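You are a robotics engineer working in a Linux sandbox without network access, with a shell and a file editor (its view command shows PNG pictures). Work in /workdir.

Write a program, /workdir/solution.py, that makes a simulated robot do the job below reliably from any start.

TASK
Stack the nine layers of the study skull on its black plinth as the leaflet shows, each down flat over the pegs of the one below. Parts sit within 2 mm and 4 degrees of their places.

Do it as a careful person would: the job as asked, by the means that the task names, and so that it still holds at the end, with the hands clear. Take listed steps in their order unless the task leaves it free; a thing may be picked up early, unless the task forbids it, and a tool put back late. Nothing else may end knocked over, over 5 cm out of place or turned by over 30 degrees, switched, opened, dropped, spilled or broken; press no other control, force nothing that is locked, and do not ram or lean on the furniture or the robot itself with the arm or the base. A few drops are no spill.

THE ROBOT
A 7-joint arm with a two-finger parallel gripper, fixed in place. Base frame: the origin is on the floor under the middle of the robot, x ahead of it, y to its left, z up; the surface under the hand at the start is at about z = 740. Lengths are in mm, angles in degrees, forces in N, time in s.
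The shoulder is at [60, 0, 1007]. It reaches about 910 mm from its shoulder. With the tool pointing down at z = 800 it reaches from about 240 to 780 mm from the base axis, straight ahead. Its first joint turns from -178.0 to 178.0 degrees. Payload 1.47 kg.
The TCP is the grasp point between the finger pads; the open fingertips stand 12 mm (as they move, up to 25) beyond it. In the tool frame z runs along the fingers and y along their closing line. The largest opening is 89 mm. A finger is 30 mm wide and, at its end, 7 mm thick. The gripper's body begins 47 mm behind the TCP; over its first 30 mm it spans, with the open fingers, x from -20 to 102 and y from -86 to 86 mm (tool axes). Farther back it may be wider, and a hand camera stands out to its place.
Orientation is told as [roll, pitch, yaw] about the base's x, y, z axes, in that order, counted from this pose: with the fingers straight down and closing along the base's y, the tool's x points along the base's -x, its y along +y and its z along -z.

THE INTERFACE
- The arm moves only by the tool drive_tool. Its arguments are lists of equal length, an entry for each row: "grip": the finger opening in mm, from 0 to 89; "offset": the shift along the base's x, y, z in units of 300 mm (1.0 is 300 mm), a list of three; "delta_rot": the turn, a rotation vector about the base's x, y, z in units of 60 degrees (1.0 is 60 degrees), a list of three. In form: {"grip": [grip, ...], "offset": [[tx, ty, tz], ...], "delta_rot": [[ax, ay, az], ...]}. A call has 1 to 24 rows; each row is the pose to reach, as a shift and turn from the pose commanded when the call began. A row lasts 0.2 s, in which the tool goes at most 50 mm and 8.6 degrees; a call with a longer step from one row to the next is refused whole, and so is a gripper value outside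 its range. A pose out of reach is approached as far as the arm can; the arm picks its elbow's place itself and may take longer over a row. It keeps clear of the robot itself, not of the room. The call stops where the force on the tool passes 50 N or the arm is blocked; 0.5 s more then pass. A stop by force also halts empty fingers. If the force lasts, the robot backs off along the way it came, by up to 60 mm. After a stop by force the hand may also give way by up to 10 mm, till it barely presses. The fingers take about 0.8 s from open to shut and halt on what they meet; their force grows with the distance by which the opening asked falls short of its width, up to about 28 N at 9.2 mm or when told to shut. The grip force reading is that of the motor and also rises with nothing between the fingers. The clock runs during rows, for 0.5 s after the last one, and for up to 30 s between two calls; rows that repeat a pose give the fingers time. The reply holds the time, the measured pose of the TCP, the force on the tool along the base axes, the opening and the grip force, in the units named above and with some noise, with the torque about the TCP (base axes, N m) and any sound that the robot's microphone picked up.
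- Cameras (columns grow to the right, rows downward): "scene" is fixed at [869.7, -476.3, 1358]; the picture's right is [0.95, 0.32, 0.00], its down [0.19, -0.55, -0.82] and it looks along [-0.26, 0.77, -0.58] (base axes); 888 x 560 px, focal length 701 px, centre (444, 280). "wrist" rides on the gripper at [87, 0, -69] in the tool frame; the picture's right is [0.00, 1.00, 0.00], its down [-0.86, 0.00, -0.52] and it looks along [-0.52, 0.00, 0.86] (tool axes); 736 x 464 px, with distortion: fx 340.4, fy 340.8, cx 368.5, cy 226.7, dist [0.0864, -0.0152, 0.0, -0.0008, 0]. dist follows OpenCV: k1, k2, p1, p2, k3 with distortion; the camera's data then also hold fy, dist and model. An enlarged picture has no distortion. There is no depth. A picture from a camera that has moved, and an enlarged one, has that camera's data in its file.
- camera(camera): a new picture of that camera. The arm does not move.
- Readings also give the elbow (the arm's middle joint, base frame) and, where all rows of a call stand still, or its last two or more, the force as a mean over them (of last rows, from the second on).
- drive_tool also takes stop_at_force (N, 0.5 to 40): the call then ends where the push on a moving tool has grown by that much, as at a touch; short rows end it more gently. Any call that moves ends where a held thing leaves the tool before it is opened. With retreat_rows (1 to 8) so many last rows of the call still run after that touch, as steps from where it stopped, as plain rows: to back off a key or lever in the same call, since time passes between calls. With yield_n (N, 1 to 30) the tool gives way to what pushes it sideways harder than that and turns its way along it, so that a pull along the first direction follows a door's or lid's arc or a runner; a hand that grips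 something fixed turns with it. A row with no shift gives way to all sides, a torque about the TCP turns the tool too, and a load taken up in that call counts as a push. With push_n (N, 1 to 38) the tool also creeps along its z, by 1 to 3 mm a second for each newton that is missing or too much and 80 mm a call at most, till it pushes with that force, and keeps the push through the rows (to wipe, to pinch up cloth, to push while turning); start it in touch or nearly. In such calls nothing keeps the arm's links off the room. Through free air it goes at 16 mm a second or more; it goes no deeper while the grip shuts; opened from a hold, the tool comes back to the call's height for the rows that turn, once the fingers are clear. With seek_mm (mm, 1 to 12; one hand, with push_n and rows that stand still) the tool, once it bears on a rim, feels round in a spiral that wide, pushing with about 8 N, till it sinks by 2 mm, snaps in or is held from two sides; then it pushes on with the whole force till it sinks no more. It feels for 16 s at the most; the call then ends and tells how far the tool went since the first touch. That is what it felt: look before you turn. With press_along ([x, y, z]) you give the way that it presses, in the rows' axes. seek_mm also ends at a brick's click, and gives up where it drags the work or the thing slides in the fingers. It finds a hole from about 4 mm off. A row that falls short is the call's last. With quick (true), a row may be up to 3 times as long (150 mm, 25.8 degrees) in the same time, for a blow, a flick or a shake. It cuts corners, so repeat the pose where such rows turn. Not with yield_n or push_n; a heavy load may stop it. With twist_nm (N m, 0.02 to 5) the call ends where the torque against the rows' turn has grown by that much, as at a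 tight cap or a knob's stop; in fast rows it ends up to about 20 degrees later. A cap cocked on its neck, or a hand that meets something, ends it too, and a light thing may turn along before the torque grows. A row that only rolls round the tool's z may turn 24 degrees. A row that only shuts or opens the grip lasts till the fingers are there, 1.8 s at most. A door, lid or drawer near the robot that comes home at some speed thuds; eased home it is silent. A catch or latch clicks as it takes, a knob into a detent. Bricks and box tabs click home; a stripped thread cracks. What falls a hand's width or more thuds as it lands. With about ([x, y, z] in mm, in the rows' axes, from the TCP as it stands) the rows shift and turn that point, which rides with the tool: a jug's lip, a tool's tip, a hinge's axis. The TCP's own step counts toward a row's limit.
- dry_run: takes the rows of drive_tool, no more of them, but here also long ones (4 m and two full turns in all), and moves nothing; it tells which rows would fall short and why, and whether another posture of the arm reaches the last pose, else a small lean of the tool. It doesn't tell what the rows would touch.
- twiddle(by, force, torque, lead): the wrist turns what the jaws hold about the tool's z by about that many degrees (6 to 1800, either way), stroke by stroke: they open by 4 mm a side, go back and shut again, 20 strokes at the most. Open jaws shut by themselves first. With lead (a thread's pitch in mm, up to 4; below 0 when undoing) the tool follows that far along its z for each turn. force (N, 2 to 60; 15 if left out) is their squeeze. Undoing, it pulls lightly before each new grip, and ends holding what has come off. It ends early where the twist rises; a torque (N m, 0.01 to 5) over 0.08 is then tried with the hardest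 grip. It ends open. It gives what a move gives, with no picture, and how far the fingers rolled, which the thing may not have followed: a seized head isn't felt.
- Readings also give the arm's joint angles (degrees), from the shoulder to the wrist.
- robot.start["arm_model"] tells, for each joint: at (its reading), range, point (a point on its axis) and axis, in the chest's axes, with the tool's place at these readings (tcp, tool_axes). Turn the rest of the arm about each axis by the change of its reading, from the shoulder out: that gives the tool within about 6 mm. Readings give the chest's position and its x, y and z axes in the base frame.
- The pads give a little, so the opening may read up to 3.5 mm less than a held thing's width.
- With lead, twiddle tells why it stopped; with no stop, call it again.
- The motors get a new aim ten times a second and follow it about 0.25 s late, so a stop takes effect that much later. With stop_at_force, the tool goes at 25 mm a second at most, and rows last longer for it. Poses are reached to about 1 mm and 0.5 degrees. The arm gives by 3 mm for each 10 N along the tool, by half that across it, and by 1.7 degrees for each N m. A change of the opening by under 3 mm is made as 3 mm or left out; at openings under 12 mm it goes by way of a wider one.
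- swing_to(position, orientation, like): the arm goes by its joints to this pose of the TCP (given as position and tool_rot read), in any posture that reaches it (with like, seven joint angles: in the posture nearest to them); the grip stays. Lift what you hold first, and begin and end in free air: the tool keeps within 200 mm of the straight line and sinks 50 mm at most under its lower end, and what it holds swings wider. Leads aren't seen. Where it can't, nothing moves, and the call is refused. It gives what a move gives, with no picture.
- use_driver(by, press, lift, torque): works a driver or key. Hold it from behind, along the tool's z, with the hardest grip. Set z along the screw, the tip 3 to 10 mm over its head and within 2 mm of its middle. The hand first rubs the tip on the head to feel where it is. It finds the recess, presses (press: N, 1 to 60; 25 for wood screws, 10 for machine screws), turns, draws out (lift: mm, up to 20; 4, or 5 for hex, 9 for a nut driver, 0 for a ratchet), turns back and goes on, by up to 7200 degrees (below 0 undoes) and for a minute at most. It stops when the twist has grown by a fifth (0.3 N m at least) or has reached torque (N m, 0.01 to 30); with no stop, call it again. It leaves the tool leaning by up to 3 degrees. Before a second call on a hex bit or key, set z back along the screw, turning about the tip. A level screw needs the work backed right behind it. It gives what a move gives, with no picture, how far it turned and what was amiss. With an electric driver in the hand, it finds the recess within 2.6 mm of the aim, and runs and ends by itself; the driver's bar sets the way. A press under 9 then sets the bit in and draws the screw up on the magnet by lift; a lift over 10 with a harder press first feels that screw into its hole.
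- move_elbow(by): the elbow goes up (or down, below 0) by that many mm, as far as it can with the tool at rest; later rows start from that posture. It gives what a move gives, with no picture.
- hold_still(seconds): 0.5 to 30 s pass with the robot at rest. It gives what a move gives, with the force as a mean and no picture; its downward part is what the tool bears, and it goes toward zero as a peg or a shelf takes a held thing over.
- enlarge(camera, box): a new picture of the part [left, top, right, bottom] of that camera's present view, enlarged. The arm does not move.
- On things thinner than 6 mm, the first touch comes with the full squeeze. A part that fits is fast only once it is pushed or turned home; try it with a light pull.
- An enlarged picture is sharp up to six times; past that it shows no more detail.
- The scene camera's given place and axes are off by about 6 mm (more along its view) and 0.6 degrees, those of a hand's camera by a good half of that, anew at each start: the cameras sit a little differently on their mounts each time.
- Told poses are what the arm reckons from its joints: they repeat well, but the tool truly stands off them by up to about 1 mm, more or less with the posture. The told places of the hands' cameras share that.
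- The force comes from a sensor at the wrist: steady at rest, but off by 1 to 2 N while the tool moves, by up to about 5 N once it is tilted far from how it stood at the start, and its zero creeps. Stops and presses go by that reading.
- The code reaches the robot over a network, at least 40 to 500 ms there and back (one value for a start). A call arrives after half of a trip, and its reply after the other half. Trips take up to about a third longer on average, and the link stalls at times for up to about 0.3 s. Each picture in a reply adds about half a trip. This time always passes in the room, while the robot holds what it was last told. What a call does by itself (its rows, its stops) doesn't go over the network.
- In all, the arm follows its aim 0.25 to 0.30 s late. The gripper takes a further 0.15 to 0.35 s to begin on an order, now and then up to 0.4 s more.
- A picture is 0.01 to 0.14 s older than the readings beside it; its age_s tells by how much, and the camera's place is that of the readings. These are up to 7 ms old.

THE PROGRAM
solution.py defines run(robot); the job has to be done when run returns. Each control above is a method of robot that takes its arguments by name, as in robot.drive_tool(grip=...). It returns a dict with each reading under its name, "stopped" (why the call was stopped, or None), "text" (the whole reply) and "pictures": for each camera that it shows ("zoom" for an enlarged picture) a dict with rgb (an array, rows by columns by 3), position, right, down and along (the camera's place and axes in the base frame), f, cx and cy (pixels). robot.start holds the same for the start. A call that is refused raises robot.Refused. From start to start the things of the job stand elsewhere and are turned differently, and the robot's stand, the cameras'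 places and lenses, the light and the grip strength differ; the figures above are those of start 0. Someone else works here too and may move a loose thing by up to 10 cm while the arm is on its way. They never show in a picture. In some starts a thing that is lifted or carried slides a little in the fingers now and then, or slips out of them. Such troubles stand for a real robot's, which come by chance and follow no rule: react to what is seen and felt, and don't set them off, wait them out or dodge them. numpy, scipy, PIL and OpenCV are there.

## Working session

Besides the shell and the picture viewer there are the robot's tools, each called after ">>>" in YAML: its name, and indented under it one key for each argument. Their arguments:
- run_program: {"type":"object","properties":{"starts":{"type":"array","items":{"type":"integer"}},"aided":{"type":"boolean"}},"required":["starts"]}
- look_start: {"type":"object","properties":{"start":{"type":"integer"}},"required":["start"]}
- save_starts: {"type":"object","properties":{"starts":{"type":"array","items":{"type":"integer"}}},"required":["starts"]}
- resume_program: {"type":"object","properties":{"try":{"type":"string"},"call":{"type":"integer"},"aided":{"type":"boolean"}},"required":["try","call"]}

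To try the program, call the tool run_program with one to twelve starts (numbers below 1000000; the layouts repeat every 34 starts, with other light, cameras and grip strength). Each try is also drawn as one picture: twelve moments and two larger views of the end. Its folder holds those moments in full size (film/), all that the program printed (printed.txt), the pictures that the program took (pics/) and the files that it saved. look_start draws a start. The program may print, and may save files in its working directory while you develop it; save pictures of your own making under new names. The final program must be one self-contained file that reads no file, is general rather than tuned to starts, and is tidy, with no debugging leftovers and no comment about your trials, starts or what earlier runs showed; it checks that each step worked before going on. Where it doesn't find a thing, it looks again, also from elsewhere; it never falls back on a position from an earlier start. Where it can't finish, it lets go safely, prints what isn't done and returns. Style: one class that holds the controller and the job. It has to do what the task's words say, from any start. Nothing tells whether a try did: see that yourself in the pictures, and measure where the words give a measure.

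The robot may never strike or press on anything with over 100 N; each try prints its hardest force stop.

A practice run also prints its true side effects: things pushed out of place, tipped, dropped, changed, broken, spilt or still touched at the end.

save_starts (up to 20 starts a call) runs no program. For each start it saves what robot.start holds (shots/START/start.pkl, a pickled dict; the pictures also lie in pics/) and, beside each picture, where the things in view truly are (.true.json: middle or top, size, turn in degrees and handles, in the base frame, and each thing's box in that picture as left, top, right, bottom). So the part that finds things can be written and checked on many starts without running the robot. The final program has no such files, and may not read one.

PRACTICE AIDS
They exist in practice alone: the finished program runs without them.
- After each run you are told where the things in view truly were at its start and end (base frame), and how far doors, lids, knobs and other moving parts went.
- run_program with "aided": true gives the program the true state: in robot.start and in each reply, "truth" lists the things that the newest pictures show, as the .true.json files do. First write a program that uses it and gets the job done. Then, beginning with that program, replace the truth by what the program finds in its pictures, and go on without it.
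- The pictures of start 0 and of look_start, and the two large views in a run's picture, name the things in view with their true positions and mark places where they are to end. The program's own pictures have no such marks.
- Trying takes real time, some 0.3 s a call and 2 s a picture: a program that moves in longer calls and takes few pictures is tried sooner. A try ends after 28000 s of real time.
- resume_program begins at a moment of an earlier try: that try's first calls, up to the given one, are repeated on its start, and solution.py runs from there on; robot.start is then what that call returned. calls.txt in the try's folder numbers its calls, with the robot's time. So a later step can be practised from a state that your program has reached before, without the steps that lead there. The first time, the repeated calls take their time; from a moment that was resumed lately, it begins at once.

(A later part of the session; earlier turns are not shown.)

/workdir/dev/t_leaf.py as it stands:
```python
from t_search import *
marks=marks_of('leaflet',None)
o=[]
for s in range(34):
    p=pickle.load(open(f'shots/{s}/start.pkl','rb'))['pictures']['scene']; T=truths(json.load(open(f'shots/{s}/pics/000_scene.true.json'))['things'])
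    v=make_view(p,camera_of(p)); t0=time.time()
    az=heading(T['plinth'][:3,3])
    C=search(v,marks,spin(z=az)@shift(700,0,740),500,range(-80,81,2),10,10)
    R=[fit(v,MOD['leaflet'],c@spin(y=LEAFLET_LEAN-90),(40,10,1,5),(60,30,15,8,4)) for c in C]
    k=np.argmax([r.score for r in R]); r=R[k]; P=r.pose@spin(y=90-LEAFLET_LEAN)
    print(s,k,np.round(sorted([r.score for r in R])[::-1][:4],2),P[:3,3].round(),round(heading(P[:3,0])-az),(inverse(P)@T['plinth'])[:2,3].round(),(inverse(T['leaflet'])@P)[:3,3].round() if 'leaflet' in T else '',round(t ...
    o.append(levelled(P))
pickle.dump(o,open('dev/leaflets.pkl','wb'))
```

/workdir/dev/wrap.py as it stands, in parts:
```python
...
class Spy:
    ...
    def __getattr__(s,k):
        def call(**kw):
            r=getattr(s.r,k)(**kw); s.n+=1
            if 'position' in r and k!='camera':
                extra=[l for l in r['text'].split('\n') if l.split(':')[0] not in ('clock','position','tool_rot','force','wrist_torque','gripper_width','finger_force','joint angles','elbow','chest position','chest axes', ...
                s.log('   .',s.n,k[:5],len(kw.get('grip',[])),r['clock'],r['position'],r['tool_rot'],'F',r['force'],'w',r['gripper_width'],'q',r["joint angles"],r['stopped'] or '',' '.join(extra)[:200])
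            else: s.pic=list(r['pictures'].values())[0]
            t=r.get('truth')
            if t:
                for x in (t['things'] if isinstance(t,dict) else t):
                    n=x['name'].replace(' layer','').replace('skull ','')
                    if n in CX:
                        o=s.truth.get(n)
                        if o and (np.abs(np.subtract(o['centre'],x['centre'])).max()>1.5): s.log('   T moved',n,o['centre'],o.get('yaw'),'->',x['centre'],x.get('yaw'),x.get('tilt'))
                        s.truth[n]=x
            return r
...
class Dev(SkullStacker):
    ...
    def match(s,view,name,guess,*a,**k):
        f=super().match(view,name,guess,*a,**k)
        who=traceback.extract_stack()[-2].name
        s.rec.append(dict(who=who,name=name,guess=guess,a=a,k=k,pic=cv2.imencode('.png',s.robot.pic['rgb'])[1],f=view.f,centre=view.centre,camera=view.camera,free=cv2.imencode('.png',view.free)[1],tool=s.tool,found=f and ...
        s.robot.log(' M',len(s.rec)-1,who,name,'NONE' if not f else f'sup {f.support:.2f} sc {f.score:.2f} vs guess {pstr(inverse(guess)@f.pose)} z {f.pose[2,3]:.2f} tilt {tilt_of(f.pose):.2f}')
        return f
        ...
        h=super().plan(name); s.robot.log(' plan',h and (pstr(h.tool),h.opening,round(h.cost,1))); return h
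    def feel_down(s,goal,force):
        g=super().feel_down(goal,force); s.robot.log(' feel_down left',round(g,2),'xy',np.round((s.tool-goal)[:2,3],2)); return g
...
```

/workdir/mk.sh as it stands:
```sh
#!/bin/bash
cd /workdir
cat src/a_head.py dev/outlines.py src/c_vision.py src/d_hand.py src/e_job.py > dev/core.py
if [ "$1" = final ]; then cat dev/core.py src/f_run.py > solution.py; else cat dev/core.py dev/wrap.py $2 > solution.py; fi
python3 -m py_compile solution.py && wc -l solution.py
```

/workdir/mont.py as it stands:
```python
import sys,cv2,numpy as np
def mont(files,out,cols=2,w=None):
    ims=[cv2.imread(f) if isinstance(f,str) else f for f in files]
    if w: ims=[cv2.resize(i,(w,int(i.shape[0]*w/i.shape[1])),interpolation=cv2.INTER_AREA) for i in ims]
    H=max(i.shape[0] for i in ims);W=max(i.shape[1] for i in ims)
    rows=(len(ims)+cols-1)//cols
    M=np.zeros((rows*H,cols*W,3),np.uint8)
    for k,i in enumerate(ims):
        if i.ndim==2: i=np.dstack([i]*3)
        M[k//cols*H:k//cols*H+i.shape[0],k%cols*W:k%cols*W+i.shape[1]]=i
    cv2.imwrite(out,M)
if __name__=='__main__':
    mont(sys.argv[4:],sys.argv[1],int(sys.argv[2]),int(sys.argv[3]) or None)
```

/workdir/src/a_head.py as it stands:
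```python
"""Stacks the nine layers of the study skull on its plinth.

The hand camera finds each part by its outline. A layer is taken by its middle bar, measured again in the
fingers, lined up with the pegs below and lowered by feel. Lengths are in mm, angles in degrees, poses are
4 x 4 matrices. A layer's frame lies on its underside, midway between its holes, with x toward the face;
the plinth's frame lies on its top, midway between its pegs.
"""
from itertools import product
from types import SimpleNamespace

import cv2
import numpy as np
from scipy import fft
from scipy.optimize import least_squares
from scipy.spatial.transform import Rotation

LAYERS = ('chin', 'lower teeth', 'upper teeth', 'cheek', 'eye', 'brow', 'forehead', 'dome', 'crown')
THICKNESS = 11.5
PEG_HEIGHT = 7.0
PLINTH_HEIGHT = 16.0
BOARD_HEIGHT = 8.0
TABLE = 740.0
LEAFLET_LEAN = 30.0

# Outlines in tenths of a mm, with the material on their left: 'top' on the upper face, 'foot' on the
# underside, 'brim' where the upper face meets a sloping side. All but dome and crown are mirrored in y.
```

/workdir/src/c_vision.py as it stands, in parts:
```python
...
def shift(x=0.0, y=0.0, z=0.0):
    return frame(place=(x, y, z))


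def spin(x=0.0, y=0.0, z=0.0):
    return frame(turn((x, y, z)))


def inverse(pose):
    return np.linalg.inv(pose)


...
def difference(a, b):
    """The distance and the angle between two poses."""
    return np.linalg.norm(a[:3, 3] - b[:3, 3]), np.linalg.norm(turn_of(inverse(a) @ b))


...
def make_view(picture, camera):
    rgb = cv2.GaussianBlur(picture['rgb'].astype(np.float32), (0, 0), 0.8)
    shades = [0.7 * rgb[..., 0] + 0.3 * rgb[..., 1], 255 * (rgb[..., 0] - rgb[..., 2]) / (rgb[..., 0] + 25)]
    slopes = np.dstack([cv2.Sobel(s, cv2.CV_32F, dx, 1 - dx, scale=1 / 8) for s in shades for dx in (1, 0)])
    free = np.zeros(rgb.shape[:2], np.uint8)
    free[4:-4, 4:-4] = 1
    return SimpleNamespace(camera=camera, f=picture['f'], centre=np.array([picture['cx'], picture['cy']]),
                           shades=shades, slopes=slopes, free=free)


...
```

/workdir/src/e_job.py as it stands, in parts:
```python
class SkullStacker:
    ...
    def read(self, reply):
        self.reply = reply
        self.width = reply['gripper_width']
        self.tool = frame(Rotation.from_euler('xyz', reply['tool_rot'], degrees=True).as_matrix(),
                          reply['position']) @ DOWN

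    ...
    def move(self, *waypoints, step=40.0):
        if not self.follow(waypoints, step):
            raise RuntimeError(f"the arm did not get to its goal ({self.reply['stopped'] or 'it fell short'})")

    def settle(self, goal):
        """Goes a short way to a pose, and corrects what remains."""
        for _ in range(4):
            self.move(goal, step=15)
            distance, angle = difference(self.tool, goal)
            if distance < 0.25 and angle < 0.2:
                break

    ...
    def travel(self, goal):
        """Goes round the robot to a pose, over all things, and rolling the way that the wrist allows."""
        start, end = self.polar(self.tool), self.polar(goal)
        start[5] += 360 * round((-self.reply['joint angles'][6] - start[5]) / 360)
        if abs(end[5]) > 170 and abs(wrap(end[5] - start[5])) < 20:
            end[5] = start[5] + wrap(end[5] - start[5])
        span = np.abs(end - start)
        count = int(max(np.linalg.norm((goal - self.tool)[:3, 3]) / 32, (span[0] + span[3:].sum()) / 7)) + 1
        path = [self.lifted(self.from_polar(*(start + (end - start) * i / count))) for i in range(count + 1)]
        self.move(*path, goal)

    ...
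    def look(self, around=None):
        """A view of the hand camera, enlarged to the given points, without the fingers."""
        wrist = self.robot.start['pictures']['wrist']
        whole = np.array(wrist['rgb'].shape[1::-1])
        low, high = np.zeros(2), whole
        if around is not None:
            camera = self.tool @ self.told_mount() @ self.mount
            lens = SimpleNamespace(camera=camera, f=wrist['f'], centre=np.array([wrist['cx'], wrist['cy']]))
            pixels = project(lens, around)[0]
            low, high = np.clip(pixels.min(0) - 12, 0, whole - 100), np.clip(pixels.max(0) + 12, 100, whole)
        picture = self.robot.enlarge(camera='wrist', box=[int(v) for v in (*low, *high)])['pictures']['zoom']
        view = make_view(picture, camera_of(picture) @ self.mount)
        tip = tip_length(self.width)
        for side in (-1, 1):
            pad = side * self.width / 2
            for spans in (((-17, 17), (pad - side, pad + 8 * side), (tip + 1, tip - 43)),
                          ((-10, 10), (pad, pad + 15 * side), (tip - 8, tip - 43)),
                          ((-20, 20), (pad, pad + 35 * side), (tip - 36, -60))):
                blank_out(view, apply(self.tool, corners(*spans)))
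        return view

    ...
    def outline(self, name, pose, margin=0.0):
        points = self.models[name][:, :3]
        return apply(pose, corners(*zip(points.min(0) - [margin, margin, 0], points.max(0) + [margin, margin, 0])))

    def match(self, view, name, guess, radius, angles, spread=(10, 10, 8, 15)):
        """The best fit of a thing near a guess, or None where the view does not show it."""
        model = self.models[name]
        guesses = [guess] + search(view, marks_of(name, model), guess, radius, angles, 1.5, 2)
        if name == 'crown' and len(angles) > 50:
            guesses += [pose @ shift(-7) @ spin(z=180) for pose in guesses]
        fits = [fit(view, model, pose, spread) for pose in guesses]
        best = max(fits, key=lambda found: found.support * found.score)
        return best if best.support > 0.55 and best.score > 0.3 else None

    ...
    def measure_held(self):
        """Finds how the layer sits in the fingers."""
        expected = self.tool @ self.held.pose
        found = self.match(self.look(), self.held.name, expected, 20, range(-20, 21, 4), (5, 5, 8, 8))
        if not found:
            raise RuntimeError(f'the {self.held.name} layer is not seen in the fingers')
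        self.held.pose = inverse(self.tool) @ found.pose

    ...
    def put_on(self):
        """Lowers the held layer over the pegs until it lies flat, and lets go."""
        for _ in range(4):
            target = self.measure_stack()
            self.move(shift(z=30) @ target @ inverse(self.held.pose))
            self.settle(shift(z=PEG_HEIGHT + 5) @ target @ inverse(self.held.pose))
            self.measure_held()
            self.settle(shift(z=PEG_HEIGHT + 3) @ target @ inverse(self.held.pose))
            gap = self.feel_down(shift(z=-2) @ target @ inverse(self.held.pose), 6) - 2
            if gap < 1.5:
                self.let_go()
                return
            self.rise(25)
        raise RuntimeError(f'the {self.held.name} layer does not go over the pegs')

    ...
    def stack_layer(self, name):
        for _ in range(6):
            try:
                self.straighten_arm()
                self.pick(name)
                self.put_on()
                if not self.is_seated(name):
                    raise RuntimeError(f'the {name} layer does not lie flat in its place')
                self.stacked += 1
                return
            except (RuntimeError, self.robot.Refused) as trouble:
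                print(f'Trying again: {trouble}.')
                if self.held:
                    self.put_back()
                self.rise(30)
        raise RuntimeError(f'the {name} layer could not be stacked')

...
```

```bash
cd /workdir; python3 - <<'E'
s=open('src/c_vision.py').read()
s=s.replace("""    shades = [0.7 * rgb[..., 0] + 0.3 * rgb[..., 1], 255 * (rgb[..., 0] - rgb[..., 2]) / (rgb[..., 0] + 25)]
""","""    red, green, blue = cv2.split(rgb)
    shades = [1.2 * red + 0.3 * green - 0.5 * blue, 255 * (red - blue) / (red + 25)]
""")
open('src/c_vision.py','w').write(s)
s=open('src/e_job.py').read()
a=s.index('    def settle'); b=s.index('    def feel_down')
s=s[:a]+'''    def land(self, *waypoints):
        """Moves, ending with a distinct shift and turn, as the arm leaves out very small steps."""
        goal = waypoints[-1]
        self.move(*waypoints[:-1], shift(z=3) @ goal @ spin(z=1.4), goal)

    def settle(self, goal):
        """Goes a short way to a pose, and corrects what remains."""
        for _ in range(3):
            distance, angle = difference(self.tool, goal)
            if distance < 0.35 and angle < 0.2:
                break
            self.land(goal)

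'''+s[b:]
s=s.replace("self.move(*path, goal)","self.land(*path, goal)")
s=s.replace("best.support > 0.55 and best.score > 0.3","best.support > 0.55 and best.score > 0.15")
s=s.replace("((-20, 20), (pad, pad + 35 * side), (tip - 36, -60))","((-17, 17), (pad + 3 * side, pad + 32 * side), (tip - 39, -60))")
s=s.replace("""        found = self.match(self.look(), self.held.name, expected, 20, range(-20, 21, 4), (5, 5, 8, 8))
""","""        view = self.look(self.outline(self.held.name, expected, 8))
        found = self.match(view, self.held.name, expected, 20, range(-20, 21, 4), (5, 5, 8, 8))
""")
s=s.replace("""            self.move(shift(z=30) @ target @ inverse(self.held.pose))
            self.settle(shift(z=PEG_HEIGHT + 5) @ target @ inverse(self.held.pose))
            self.measure_held()
            self.settle(shift(z=PEG_HEIGHT + 3) @ target @ inverse(self.held.pose))
""","""            self.land(*(shift(z=z) @ target @ inverse(self.held.pose) for z in (30, PEG_HEIGHT + 4)))
            self.measure_held()
            self.settle(shift(z=PEG_HEIGHT + 4) @ target @ inverse(self.held.pose))
""")
s=s.replace("for _ in range(6):\n            try:","for _ in range(ATTEMPTS):\n            try:")
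open('src/e_job.py','w').write(s)
s=open('src/a_head.py').read()
s=s.replace("LEAFLET_LEAN = 30.0\n","LEAFLET_LEAN = 30.0\nATTEMPTS = 3\n")
open('src/a_head.py','w').write(s)
E
sed -i 's/r\["joint angles"\]/[round(q) for q in r["joint angles"]]/' dev/wrap.py; ./mk.sh; python3 dev/t_leaf.py | awk '{print $1,$2,$3}' | tr '\n' ' '
```

```text
951 solution.py
0 0 [1. 1 1 [1. 2 1 [0.91 3 0 [0.95 4 0 [0.94 5 0 [1. 6 0 [0.93 7 0 [0.96 8 0 [0.96 9 0 [1. 10 0 [0.94 11 0 [0.94 12 0 [0.98 13 0 [1. 14 0 [1. 15 0 [0.98 16 0 [0.99 17 0 [0.99 18 0 [0.93 19 0 [1. 20 1 [0.74 21 0 [1. 22 4 [1. 23 0 [1. 24 0 [1. 25 0 [1. 26 0 [1. 27 0 [1. 28 0 [1. 29 0 [1. 30 0 [1. 31 0 [1. 32 0 [1. 33 0 [0.99 
```

>>> run_program:
  starts: [3]
  aided: true

```text
start 3: the program ran to its end; ended at 455 s after 243 calls; force stops 0; side effects: none; picture: runs/010_start3/film.png
truly, at the start (base frame, mm): skull plinth middle [539.0, -184.0, 751.0], turned -10.0 degrees; chin layer middle [394.0, -365.0, 757.0], turned -89.0 degrees; lower teeth layer middle [566.0, -9.0, 757.0], turned -92.0 degrees; upper teeth layer middle [569.0, -479.0, 757.0], turned -89.0 degrees; cheek layer middle [570.0, -361.0, 757.0], turned -89.0 degrees; eye layer middle [373.0, -18.0, 757.0], turned 29.0 degrees; brow layer middle [436.0, -503.0, 757.0], turned -4.0 degrees; forehead layer middle [655.0, 107.0, 757.0], turned -68.0 degrees; dome layer middle [439.0, 135.0, 756.0], turned -1.0 degrees; crown layer middle [529.0, 102.0, 762.0], turned -128.0 degrees; layer board middle [484.0, -422.0, 744.0], turned -89.0 degrees; skull leaflet middle [839.0, -211.0, 873.0], turned -81.0 degrees; skull board middle [483.0, 53.0, 744.0], turned -92.0 degrees
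truly, at the end (base frame, mm): skull plinth middle [539.0, -184.0, 751.0], turned -10.0 degrees; chin layer middle [539.0, -186.0, 765.0], turned -10.0 degrees; lower teeth layer middle [541.0, -178.0, 776.0], turned -10.0 degrees; upper teeth layer middle [542.0, -174.0, 787.0], turned -10.0 degrees; cheek layer middle [544.0, -169.0, 799.0], turned -10.0 degrees; eye layer middle [544.0, -166.0, 810.0], turned -10.0 degrees; brow layer middle [544.0, -168.0, 821.0], turned -10.0 degrees; forehead layer middle [546.0, -165.0, 832.0], turned -11.0 degrees; dome layer middle [545.0, -168.0, 842.0], turned -10.0 degrees; crown layer middle [543.0, -175.0, 860.0], turned -10.0 degrees
Trying again: the crown layer does not lie flat in its place.
Trying again: the crown layer is out of reach.
Trying again: the crown layer is out of reach.
Giving up: the crown layer could not be stacked. Not stacked: crown.
real 527 calls 243 clock 454.8
```

```bash
cd /workdir; grep -v "^   \.\|T moved\| plan" runs/010_start3/trace.txt | cut -c1-150 | sed -n '12,200p'; grep "^   \." runs/010_start3/trace.txt | tail -22 | cut -c1-135; python3 dev/shw.py 10 40 42 43 45 46 47 48 49 50
```

```text
MOUNT [1.53, -1.49, -4.87][-0.05, 0.37, 0.21]
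PICK chin
 M 6 sight chin sup 1.00 sc 1.00 vs guess [1.85, 3.8, 2.69][1.7, 1.21, 0.14] z 748.38 tilt 0.27
 feel_down left 0.48 xy [-0.4   0.41]
 M 7 measure_held chin sup 0.88 sc 0.75 vs guess [-0.15, -0.07, -0.37][0.02, 0.04, -0.27] z 817.08 tilt 1.72
 M 8 measure_stack plinth sup 0.79 sc 0.44 vs guess [5.57, 1.84, -2.44][-0.08, -0.05, -0.28] z 756.50 tilt 0.10
 M 9 measure_held chin sup 0.97 sc 0.84 vs guess [0.02, 0.16, -0.03][-0.04, 0.03, 0.09] z 768.08 tilt 0.06
 feel_down left 1.57 xy [-0.29  0.04]
 M 10 is_seated chin sup 0.97 sc 0.97 vs guess [0.04, 0.13, -0.17][0.27, -0.06, -0.01] z 756.32 tilt 0.28
PICK lower teeth
 M 11 sight lower teeth sup 1.00 sc 0.55 vs guess [0.41, -4.62, 3.68][-0.0, 0.24, 0.06] z 748.44 tilt 0.14
 feel_down left 0.1 xy [0.43 0.1 ]
 M 12 measure_held lower teeth sup 0.87 sc 0.32 vs guess [0.19, -0.37, -0.02][0.01, -0.19, 0.6] z 827.39 tilt 0.11
 M 13 measure_stack chin sup 0.99 sc 0.99 vs guess [0.05, 0.35, 0.02][0.12, -0.12, 0.06] z 756.52 tilt 0.17
 M 14 measure_held lower teeth sup 0.94 sc 0.36 vs guess [0.26, -0.31, -0.42][-0.03, 0.12, -0.04] z 778.92 tilt 0.26
 feel_down left 1.36 xy [ 0.01 -0.08]
 M 15 is_seated lower teeth sup 0.96 sc 0.96 vs guess [-0.29, -0.0, -0.57][0.22, -0.08, -0.14] z 767.45 tilt 0.23
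PICK upper teeth
 M 16 sight upper teeth sup 0.96 sc 0.65 vs guess [2.7, 3.45, 4.49][0.42, 0.41, 0.19] z 748.22 tilt 0.12
 feel_down left -0.28 xy [-0.43  0.19]
 M 17 measure_held upper teeth sup 0.92 sc 0.43 vs guess [-0.09, -0.26, 0.31][0.01, -0.09, 0.25] z 840.06 tilt 0.29
 M 18 measure_stack lower teeth sup 0.95 sc 0.95 vs guess [-0.23, 0.36, -0.1][0.14, -0.11, -0.14] z 767.92 tilt 0.18
 M 19 measure_held upper teeth sup 0.88 sc 0.41 vs guess [0.22, -0.12, -0.0][-0.02, -0.03, 0.05] z 789.36 tilt 0.06
 feel_down left 1.36 xy [-0.02 -0.07]
 M 20 is_seated upper teeth sup 0.92 sc 0.92 vs guess [0.05, -0.18, -0.78][0.19, -0.08, -0.03] z 778.64 tilt 0.21
PICK cheek
 M 21 sight cheek sup 0.97 sc 0.76 vs guess [2.23, 3.32, 4.59][0.13, 0.34, -0.09] z 748.32 tilt 0.10
 feel_down left 0.32 xy [0.23 0.05]
 M 22 measure_held cheek sup 0.86 sc 0.51 vs guess [-0.07, -0.1, -0.02][0.01, -0.03, -0.1] z 849.88 tilt 0.22
 M 23 measure_stack upper teeth sup 0.94 sc 0.89 vs guess [-0.01, 0.06, -0.48][0.11, -0.13, -0.01] z 778.94 tilt 0.17
 M 24 measure_held cheek sup 0.87 sc 0.51 vs guess [0.24, -0.23, 0.04][0.04, 0.04, -0.01] z 801.54 tilt 0.06
 feel_down left 1.4 xy [-0.16 -0.37]
 M 25 is_seated cheek sup 0.97 sc 0.97 vs guess [-0.0, 0.31, -0.65][0.12, -0.08, -0.28] z 789.79 tilt 0.15
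PICK eye
 M 26 sight eye sup 1.00 sc 0.82 vs guess [3.64, -1.23, 3.1][-0.52, 0.44, -0.32] z 747.96 tilt 0.08
 feel_down left -0.14 xy [-0.13  0.07]
 M 27 measure_held eye sup 0.94 sc 0.55 vs guess [-0.12, 0.38, 0.35][0.03, -0.09, 0.03] z 862.64 tilt 0.25
 M 28 measure_stack cheek sup 0.97 sc 0.91 vs guess [0.28, 0.51, -0.92][-0.11, 0.1, -0.27] z 789.52 tilt 0.15
 M 29 measure_held eye sup 0.92 sc 0.53 vs guess [-0.07, -0.17, -0.0][-0.04, 0.04, 0.01] z 811.98 tilt 0.13
 feel_down left 2.09 xy [ 0.32 -0.21]
 M 30 is_seated eye sup 0.99 sc 0.99 vs guess [-0.01, 0.28, -0.12][-0.08, 0.17, -0.07] z 800.89 tilt 0.19
PICK brow
 M 31 sight brow sup 0.95 sc 0.79 vs guess [4.31, -2.18, 3.71][-0.15, -0.79, -0.16] z 748.29 tilt 0.16
 feel_down left 0.85 xy [ 0.4  -0.27]
 M 32 measure_held brow sup 0.91 sc 0.53 vs guess [0.14, 0.56, 0.08][0.03, 0.04, 0.36] z 872.77 tilt 0.22
 M 33 measure_stack eye sup 0.97 sc 0.96 vs guess [0.01, 0.53, -0.46][-0.08, 0.11, -0.08] z 800.55 tilt 0.14
 M 34 measure_held brow sup 0.86 sc 0.50 vs guess [-0.13, -0.01, -0.23][0.02, -0.06, -0.04] z 822.24 tilt 0.14
 feel_down left 1.89 xy [ 0.41 -0.62]
 M 35 is_seated brow sup 0.96 sc 0.96 vs guess [0.63, 0.1, 0.09][-0.18, 0.1, -0.11] z 812.14 tilt 0.20
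PICK forehead
 M 36 sight forehead sup 0.99 sc 0.79 vs guess [3.39, 4.16, 4.82][0.28, 0.17, -0.49] z 748.10 tilt 0.20
 feel_down left -0.28 xy [-0.09 -0.39]
 M 37 measure_held forehead sup 0.85 sc 0.48 vs guess [0.14, -0.18, 0.33][-0.19, -0.03, 0.34] z 884.44 tilt 0.09
 M 38 measure_stack brow sup 0.89 sc 0.89 vs guess [0.23, -0.22, 0.51][0.08, -0.08, -0.12] z 812.56 tilt 0.11
 M 39 measure_held forehead sup 0.94 sc 0.54 vs guess [-0.38, 0.13, -0.13][0.25, -0.08, -0.1] z 835.26 tilt 0.27
 feel_down left 1.23 xy [ 0.48 -0.32]
 M 40 is_seated forehead sup 0.81 sc 0.81 vs guess [0.55, 0.49, -0.86][0.29, 0.02, -0.22] z 823.21 tilt 0.29
PICK dome
 M 41 sight dome sup 1.00 sc 0.85 vs guess [2.54, 2.78, 7.06][1.13, -0.47, -0.35] z 748.13 tilt 0.11
 feel_down left 0.58 xy [ 0.35 -0.31]
 M 42 measure_held dome sup 0.87 sc 0.51 vs guess [0.15, 0.1, 0.31][-0.21, 0.08, -0.13] z 895.60 tilt 0.33
 M 43 measure_stack forehead sup 0.84 sc 0.84 vs guess [0.46, 0.65, -0.4][0.12, -0.1, -0.19] z 823.67 tilt 0.16
 M 44 measure_held dome sup 0.88 sc 0.51 vs guess [-0.11, -0.1, -0.3][0.16, -0.15, -0.01] z 845.91 tilt 0.23
 feel_down left 1.3 xy [-0.05 -0.12]
 M 45 is_seated dome sup 0.67 sc 0.67 vs guess [0.37, -0.16, -0.64][0.21, -0.03, 0.17] z 834.53 tilt 0.21
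PICK crown
 M 46 sight crown sup 1.00 sc 1.00 vs guess [-3.67, 2.78, 5.21][0.16, 0.32, -0.83] z 747.90 tilt 0.42
 feel_down left 0.55 xy [0.41 0.24]
 M 47 measure_held crown sup 0.99 sc 0.80 vs guess [-0.15, -0.38, 0.3][-0.31, 0.06, -0.41] z 906.68 tilt 0.50
 M 48 measure_stack dome sup 0.70 sc 0.70 vs guess [-0.08, 0.24, -0.13][0.04, -0.01, 0.17] z 835.03 tilt 0.04
 M 49 measure_held crown sup 0.70 sc 0.57 vs guess [0.03, 0.74, 0.1][0.61, -0.04, 0.29] z 857.11 tilt 0.64
 feel_down left 1.16 xy [-0.28  0.21]
 M 50 is_seated crown NONE
PICK crown
 M 51 sight crown NONE
SURVEY {'crown': 0.46}
SURVEY {'crown': 0.46}
SURVEY {'crown': 0.46}
SURVEY {'crown': 0.46}
SURVEY {'crown': 0.46}
SURVEY {'crown': 0.46}
SURVEY {'crown': 0.46}
PICK crown
   . 210 drive 6 395.8 [564.9, -63.3, 949.0] [0.2, 0.0, 169.3] F [-0.7, -0.2, -0.6] w 14.0 q [-8, 8, 1, 110, 0, 62, 4]  mean force: [-0
   . 213 drive 7 398.1 [543.5, -176.5, 899.3] [0.8, 0.3, 170.3] F [-0.6, 0.0, -0.1] w 14.0 q [-16, 12, -4, 113, 0, 54, -10]  mean force
   . 215 drive 4 399.7 [543.7, -176.4, 900.0] [0.4, -0.1, 170.1] F [-0.5, 0.1, -0.6] w 14.0 q [-16, 13, -4, 113, 1, 55, -10]  mean forc
   . 216 drive 4 401.1 [544.3, -176.7, 899.4] [0.5, -0.7, 169.6] F [-0.6, -0.2, -0.7] w 14.0 q [-16, 13, -4, 112, 0, 56, -10]  mean for
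   . 217 drive 4 402.6 [543.1, -176.6, 899.4] [0.4, 0.0, 170.0] F [-0.6, 0.1, -0.1] w 14.0 q [-16, 12, -4, 113, 1, 54, -10]  mean force
   . 218 drive 13 405.8 [543.4, -176.3, 887.9] [0.7, -0.2, 170.1] F [-0.8, 0.0, 2.5] w 14.0 q [-16, 14, -4, 114, 0, 53, -10]  mean forc
   . 219 drive 1 407.1 [543.5, -176.4, 886.7] [0.7, -0.2, 169.6] F [-0.3, -0.3, 0.3] w 27.7 q [-16, 14, -4, 114, 0, 53, -10]  mean forc
   . 220 drive 6 409.0 [544.5, -176.1, 903.3] [0.7, -0.2, 169.6] F [-0.3, -0.1, 0.0] w 27.7 q [-15, 12, -5, 112, 0, 55, -10]  mean forc
   . 221 drive 5 410.6 [543.9, -176.3, 948.4] [0.7, -0.1, 169.6] F [-0.3, -0.2, -0.2] w 88.6 q [-15, 10, -5, 108, 0, 62, -10]  mean for
   . 223 drive 4 412.4 [543.9, -176.3, 978.1] [0.7, -0.1, 169.6] F [-0.4, -0.2, -0.2] w 88.6 q [-15, 8, -5, 105, 0, 67, -10]  mean forc
   . 224 drive 7 415.2 [543.8, -176.6, 930.1] [0.1, -0.1, 169.8] F [-0.3, 0.1, -0.1] w 27.7 q [-16, 11, -5, 110, 1, 59, -10]  mean forc
   . 226 drive 13 419.5 [481.8, -155.9, 1139.8] [0.2, 39.8, 159.9] F [-0.1, -0.2, 0.3] w 88.9 q [-20, -34, 0, 136, 0, 38, 0]  mean forc
   . 228 drive 13 423.2 [347.7, -345.6, 1140.0] [-0.2, 34.1, 129.3] F [-0.2, -0.4, 0.1] w 88.9 q [-38, -31, -10, 130, -9, 46, 7]  mean 
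   . 230 drive 20 428.4 [503.2, 76.1, 1140.1] [-0.2, 34.2, -170.1] F [-0.4, 0.4, 0.2] w 88.9 q [-3, -31, 10, 130, 9, 46, -7]  mean forc
   . 232 drive 22 434.1 [96.9, -448.2, 1139.5] [0.1, 34.0, 94.9] F [0.1, -0.7, 0.1] w 88.9 q [-59, -33, -21, 130, -19, 48, 14]  
   . 233 drive 4 435.5 [97.3, -448.1, 1139.3] [0.3, 34.0, 95.1] F [0.4, -0.6, -0.1] w 88.9 q [-59, -33, -21, 130, -19, 48, 14]  mean fo
   . 235 drive 22 441.0 [483.2, 152.5, 1140.4] [0.2, 33.8, -160.5] F [-0.3, 0.3, 0.4] w 88.9 q [3, -31, 14, 130, 12, 47, -8]  
   . 236 drive 9 443.4 [379.2, 316.5, 1140.4] [-0.1, 33.7, -135.6] F [-1.2, 0.7, -0.2] w 88.9 q [18, -33, 21, 130, 19, 48, -14]  mean f
   . 238 drive 21 448.7 [482.1, -155.2, 1140.4] [0.1, 20.0, 159.8] F [-0.1, 0.0, 0.6] w 88.9 q [-16, -21, -3, 116, -2, 65, 1]  mean for
   . 241 drive 4 451.1 [481.9, -155.0, 1170.2] [0.1, 20.0, 159.8] F [-0.3, 0.0, -0.1] w 88.9 q [-16, -20, -3, 110, -2, 70, 1]  mean for
   . 242 drive 4 452.6 [481.8, -155.4, 1199.6] [0.1, 20.0, 159.8] F [-0.3, -0.2, 0.1] w 88.9 q [-16, -18, -3, 104, -1, 74, 1]  mean for
   . 243 drive 8 454.8 [482.2, -155.6, 1299.8] [0.1, 20.0, 159.8] F [-0.1, 0.1, 0.3] w 88.9 q [-16, -9, -4, 77, -1, 92, 0]  mean force:
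```

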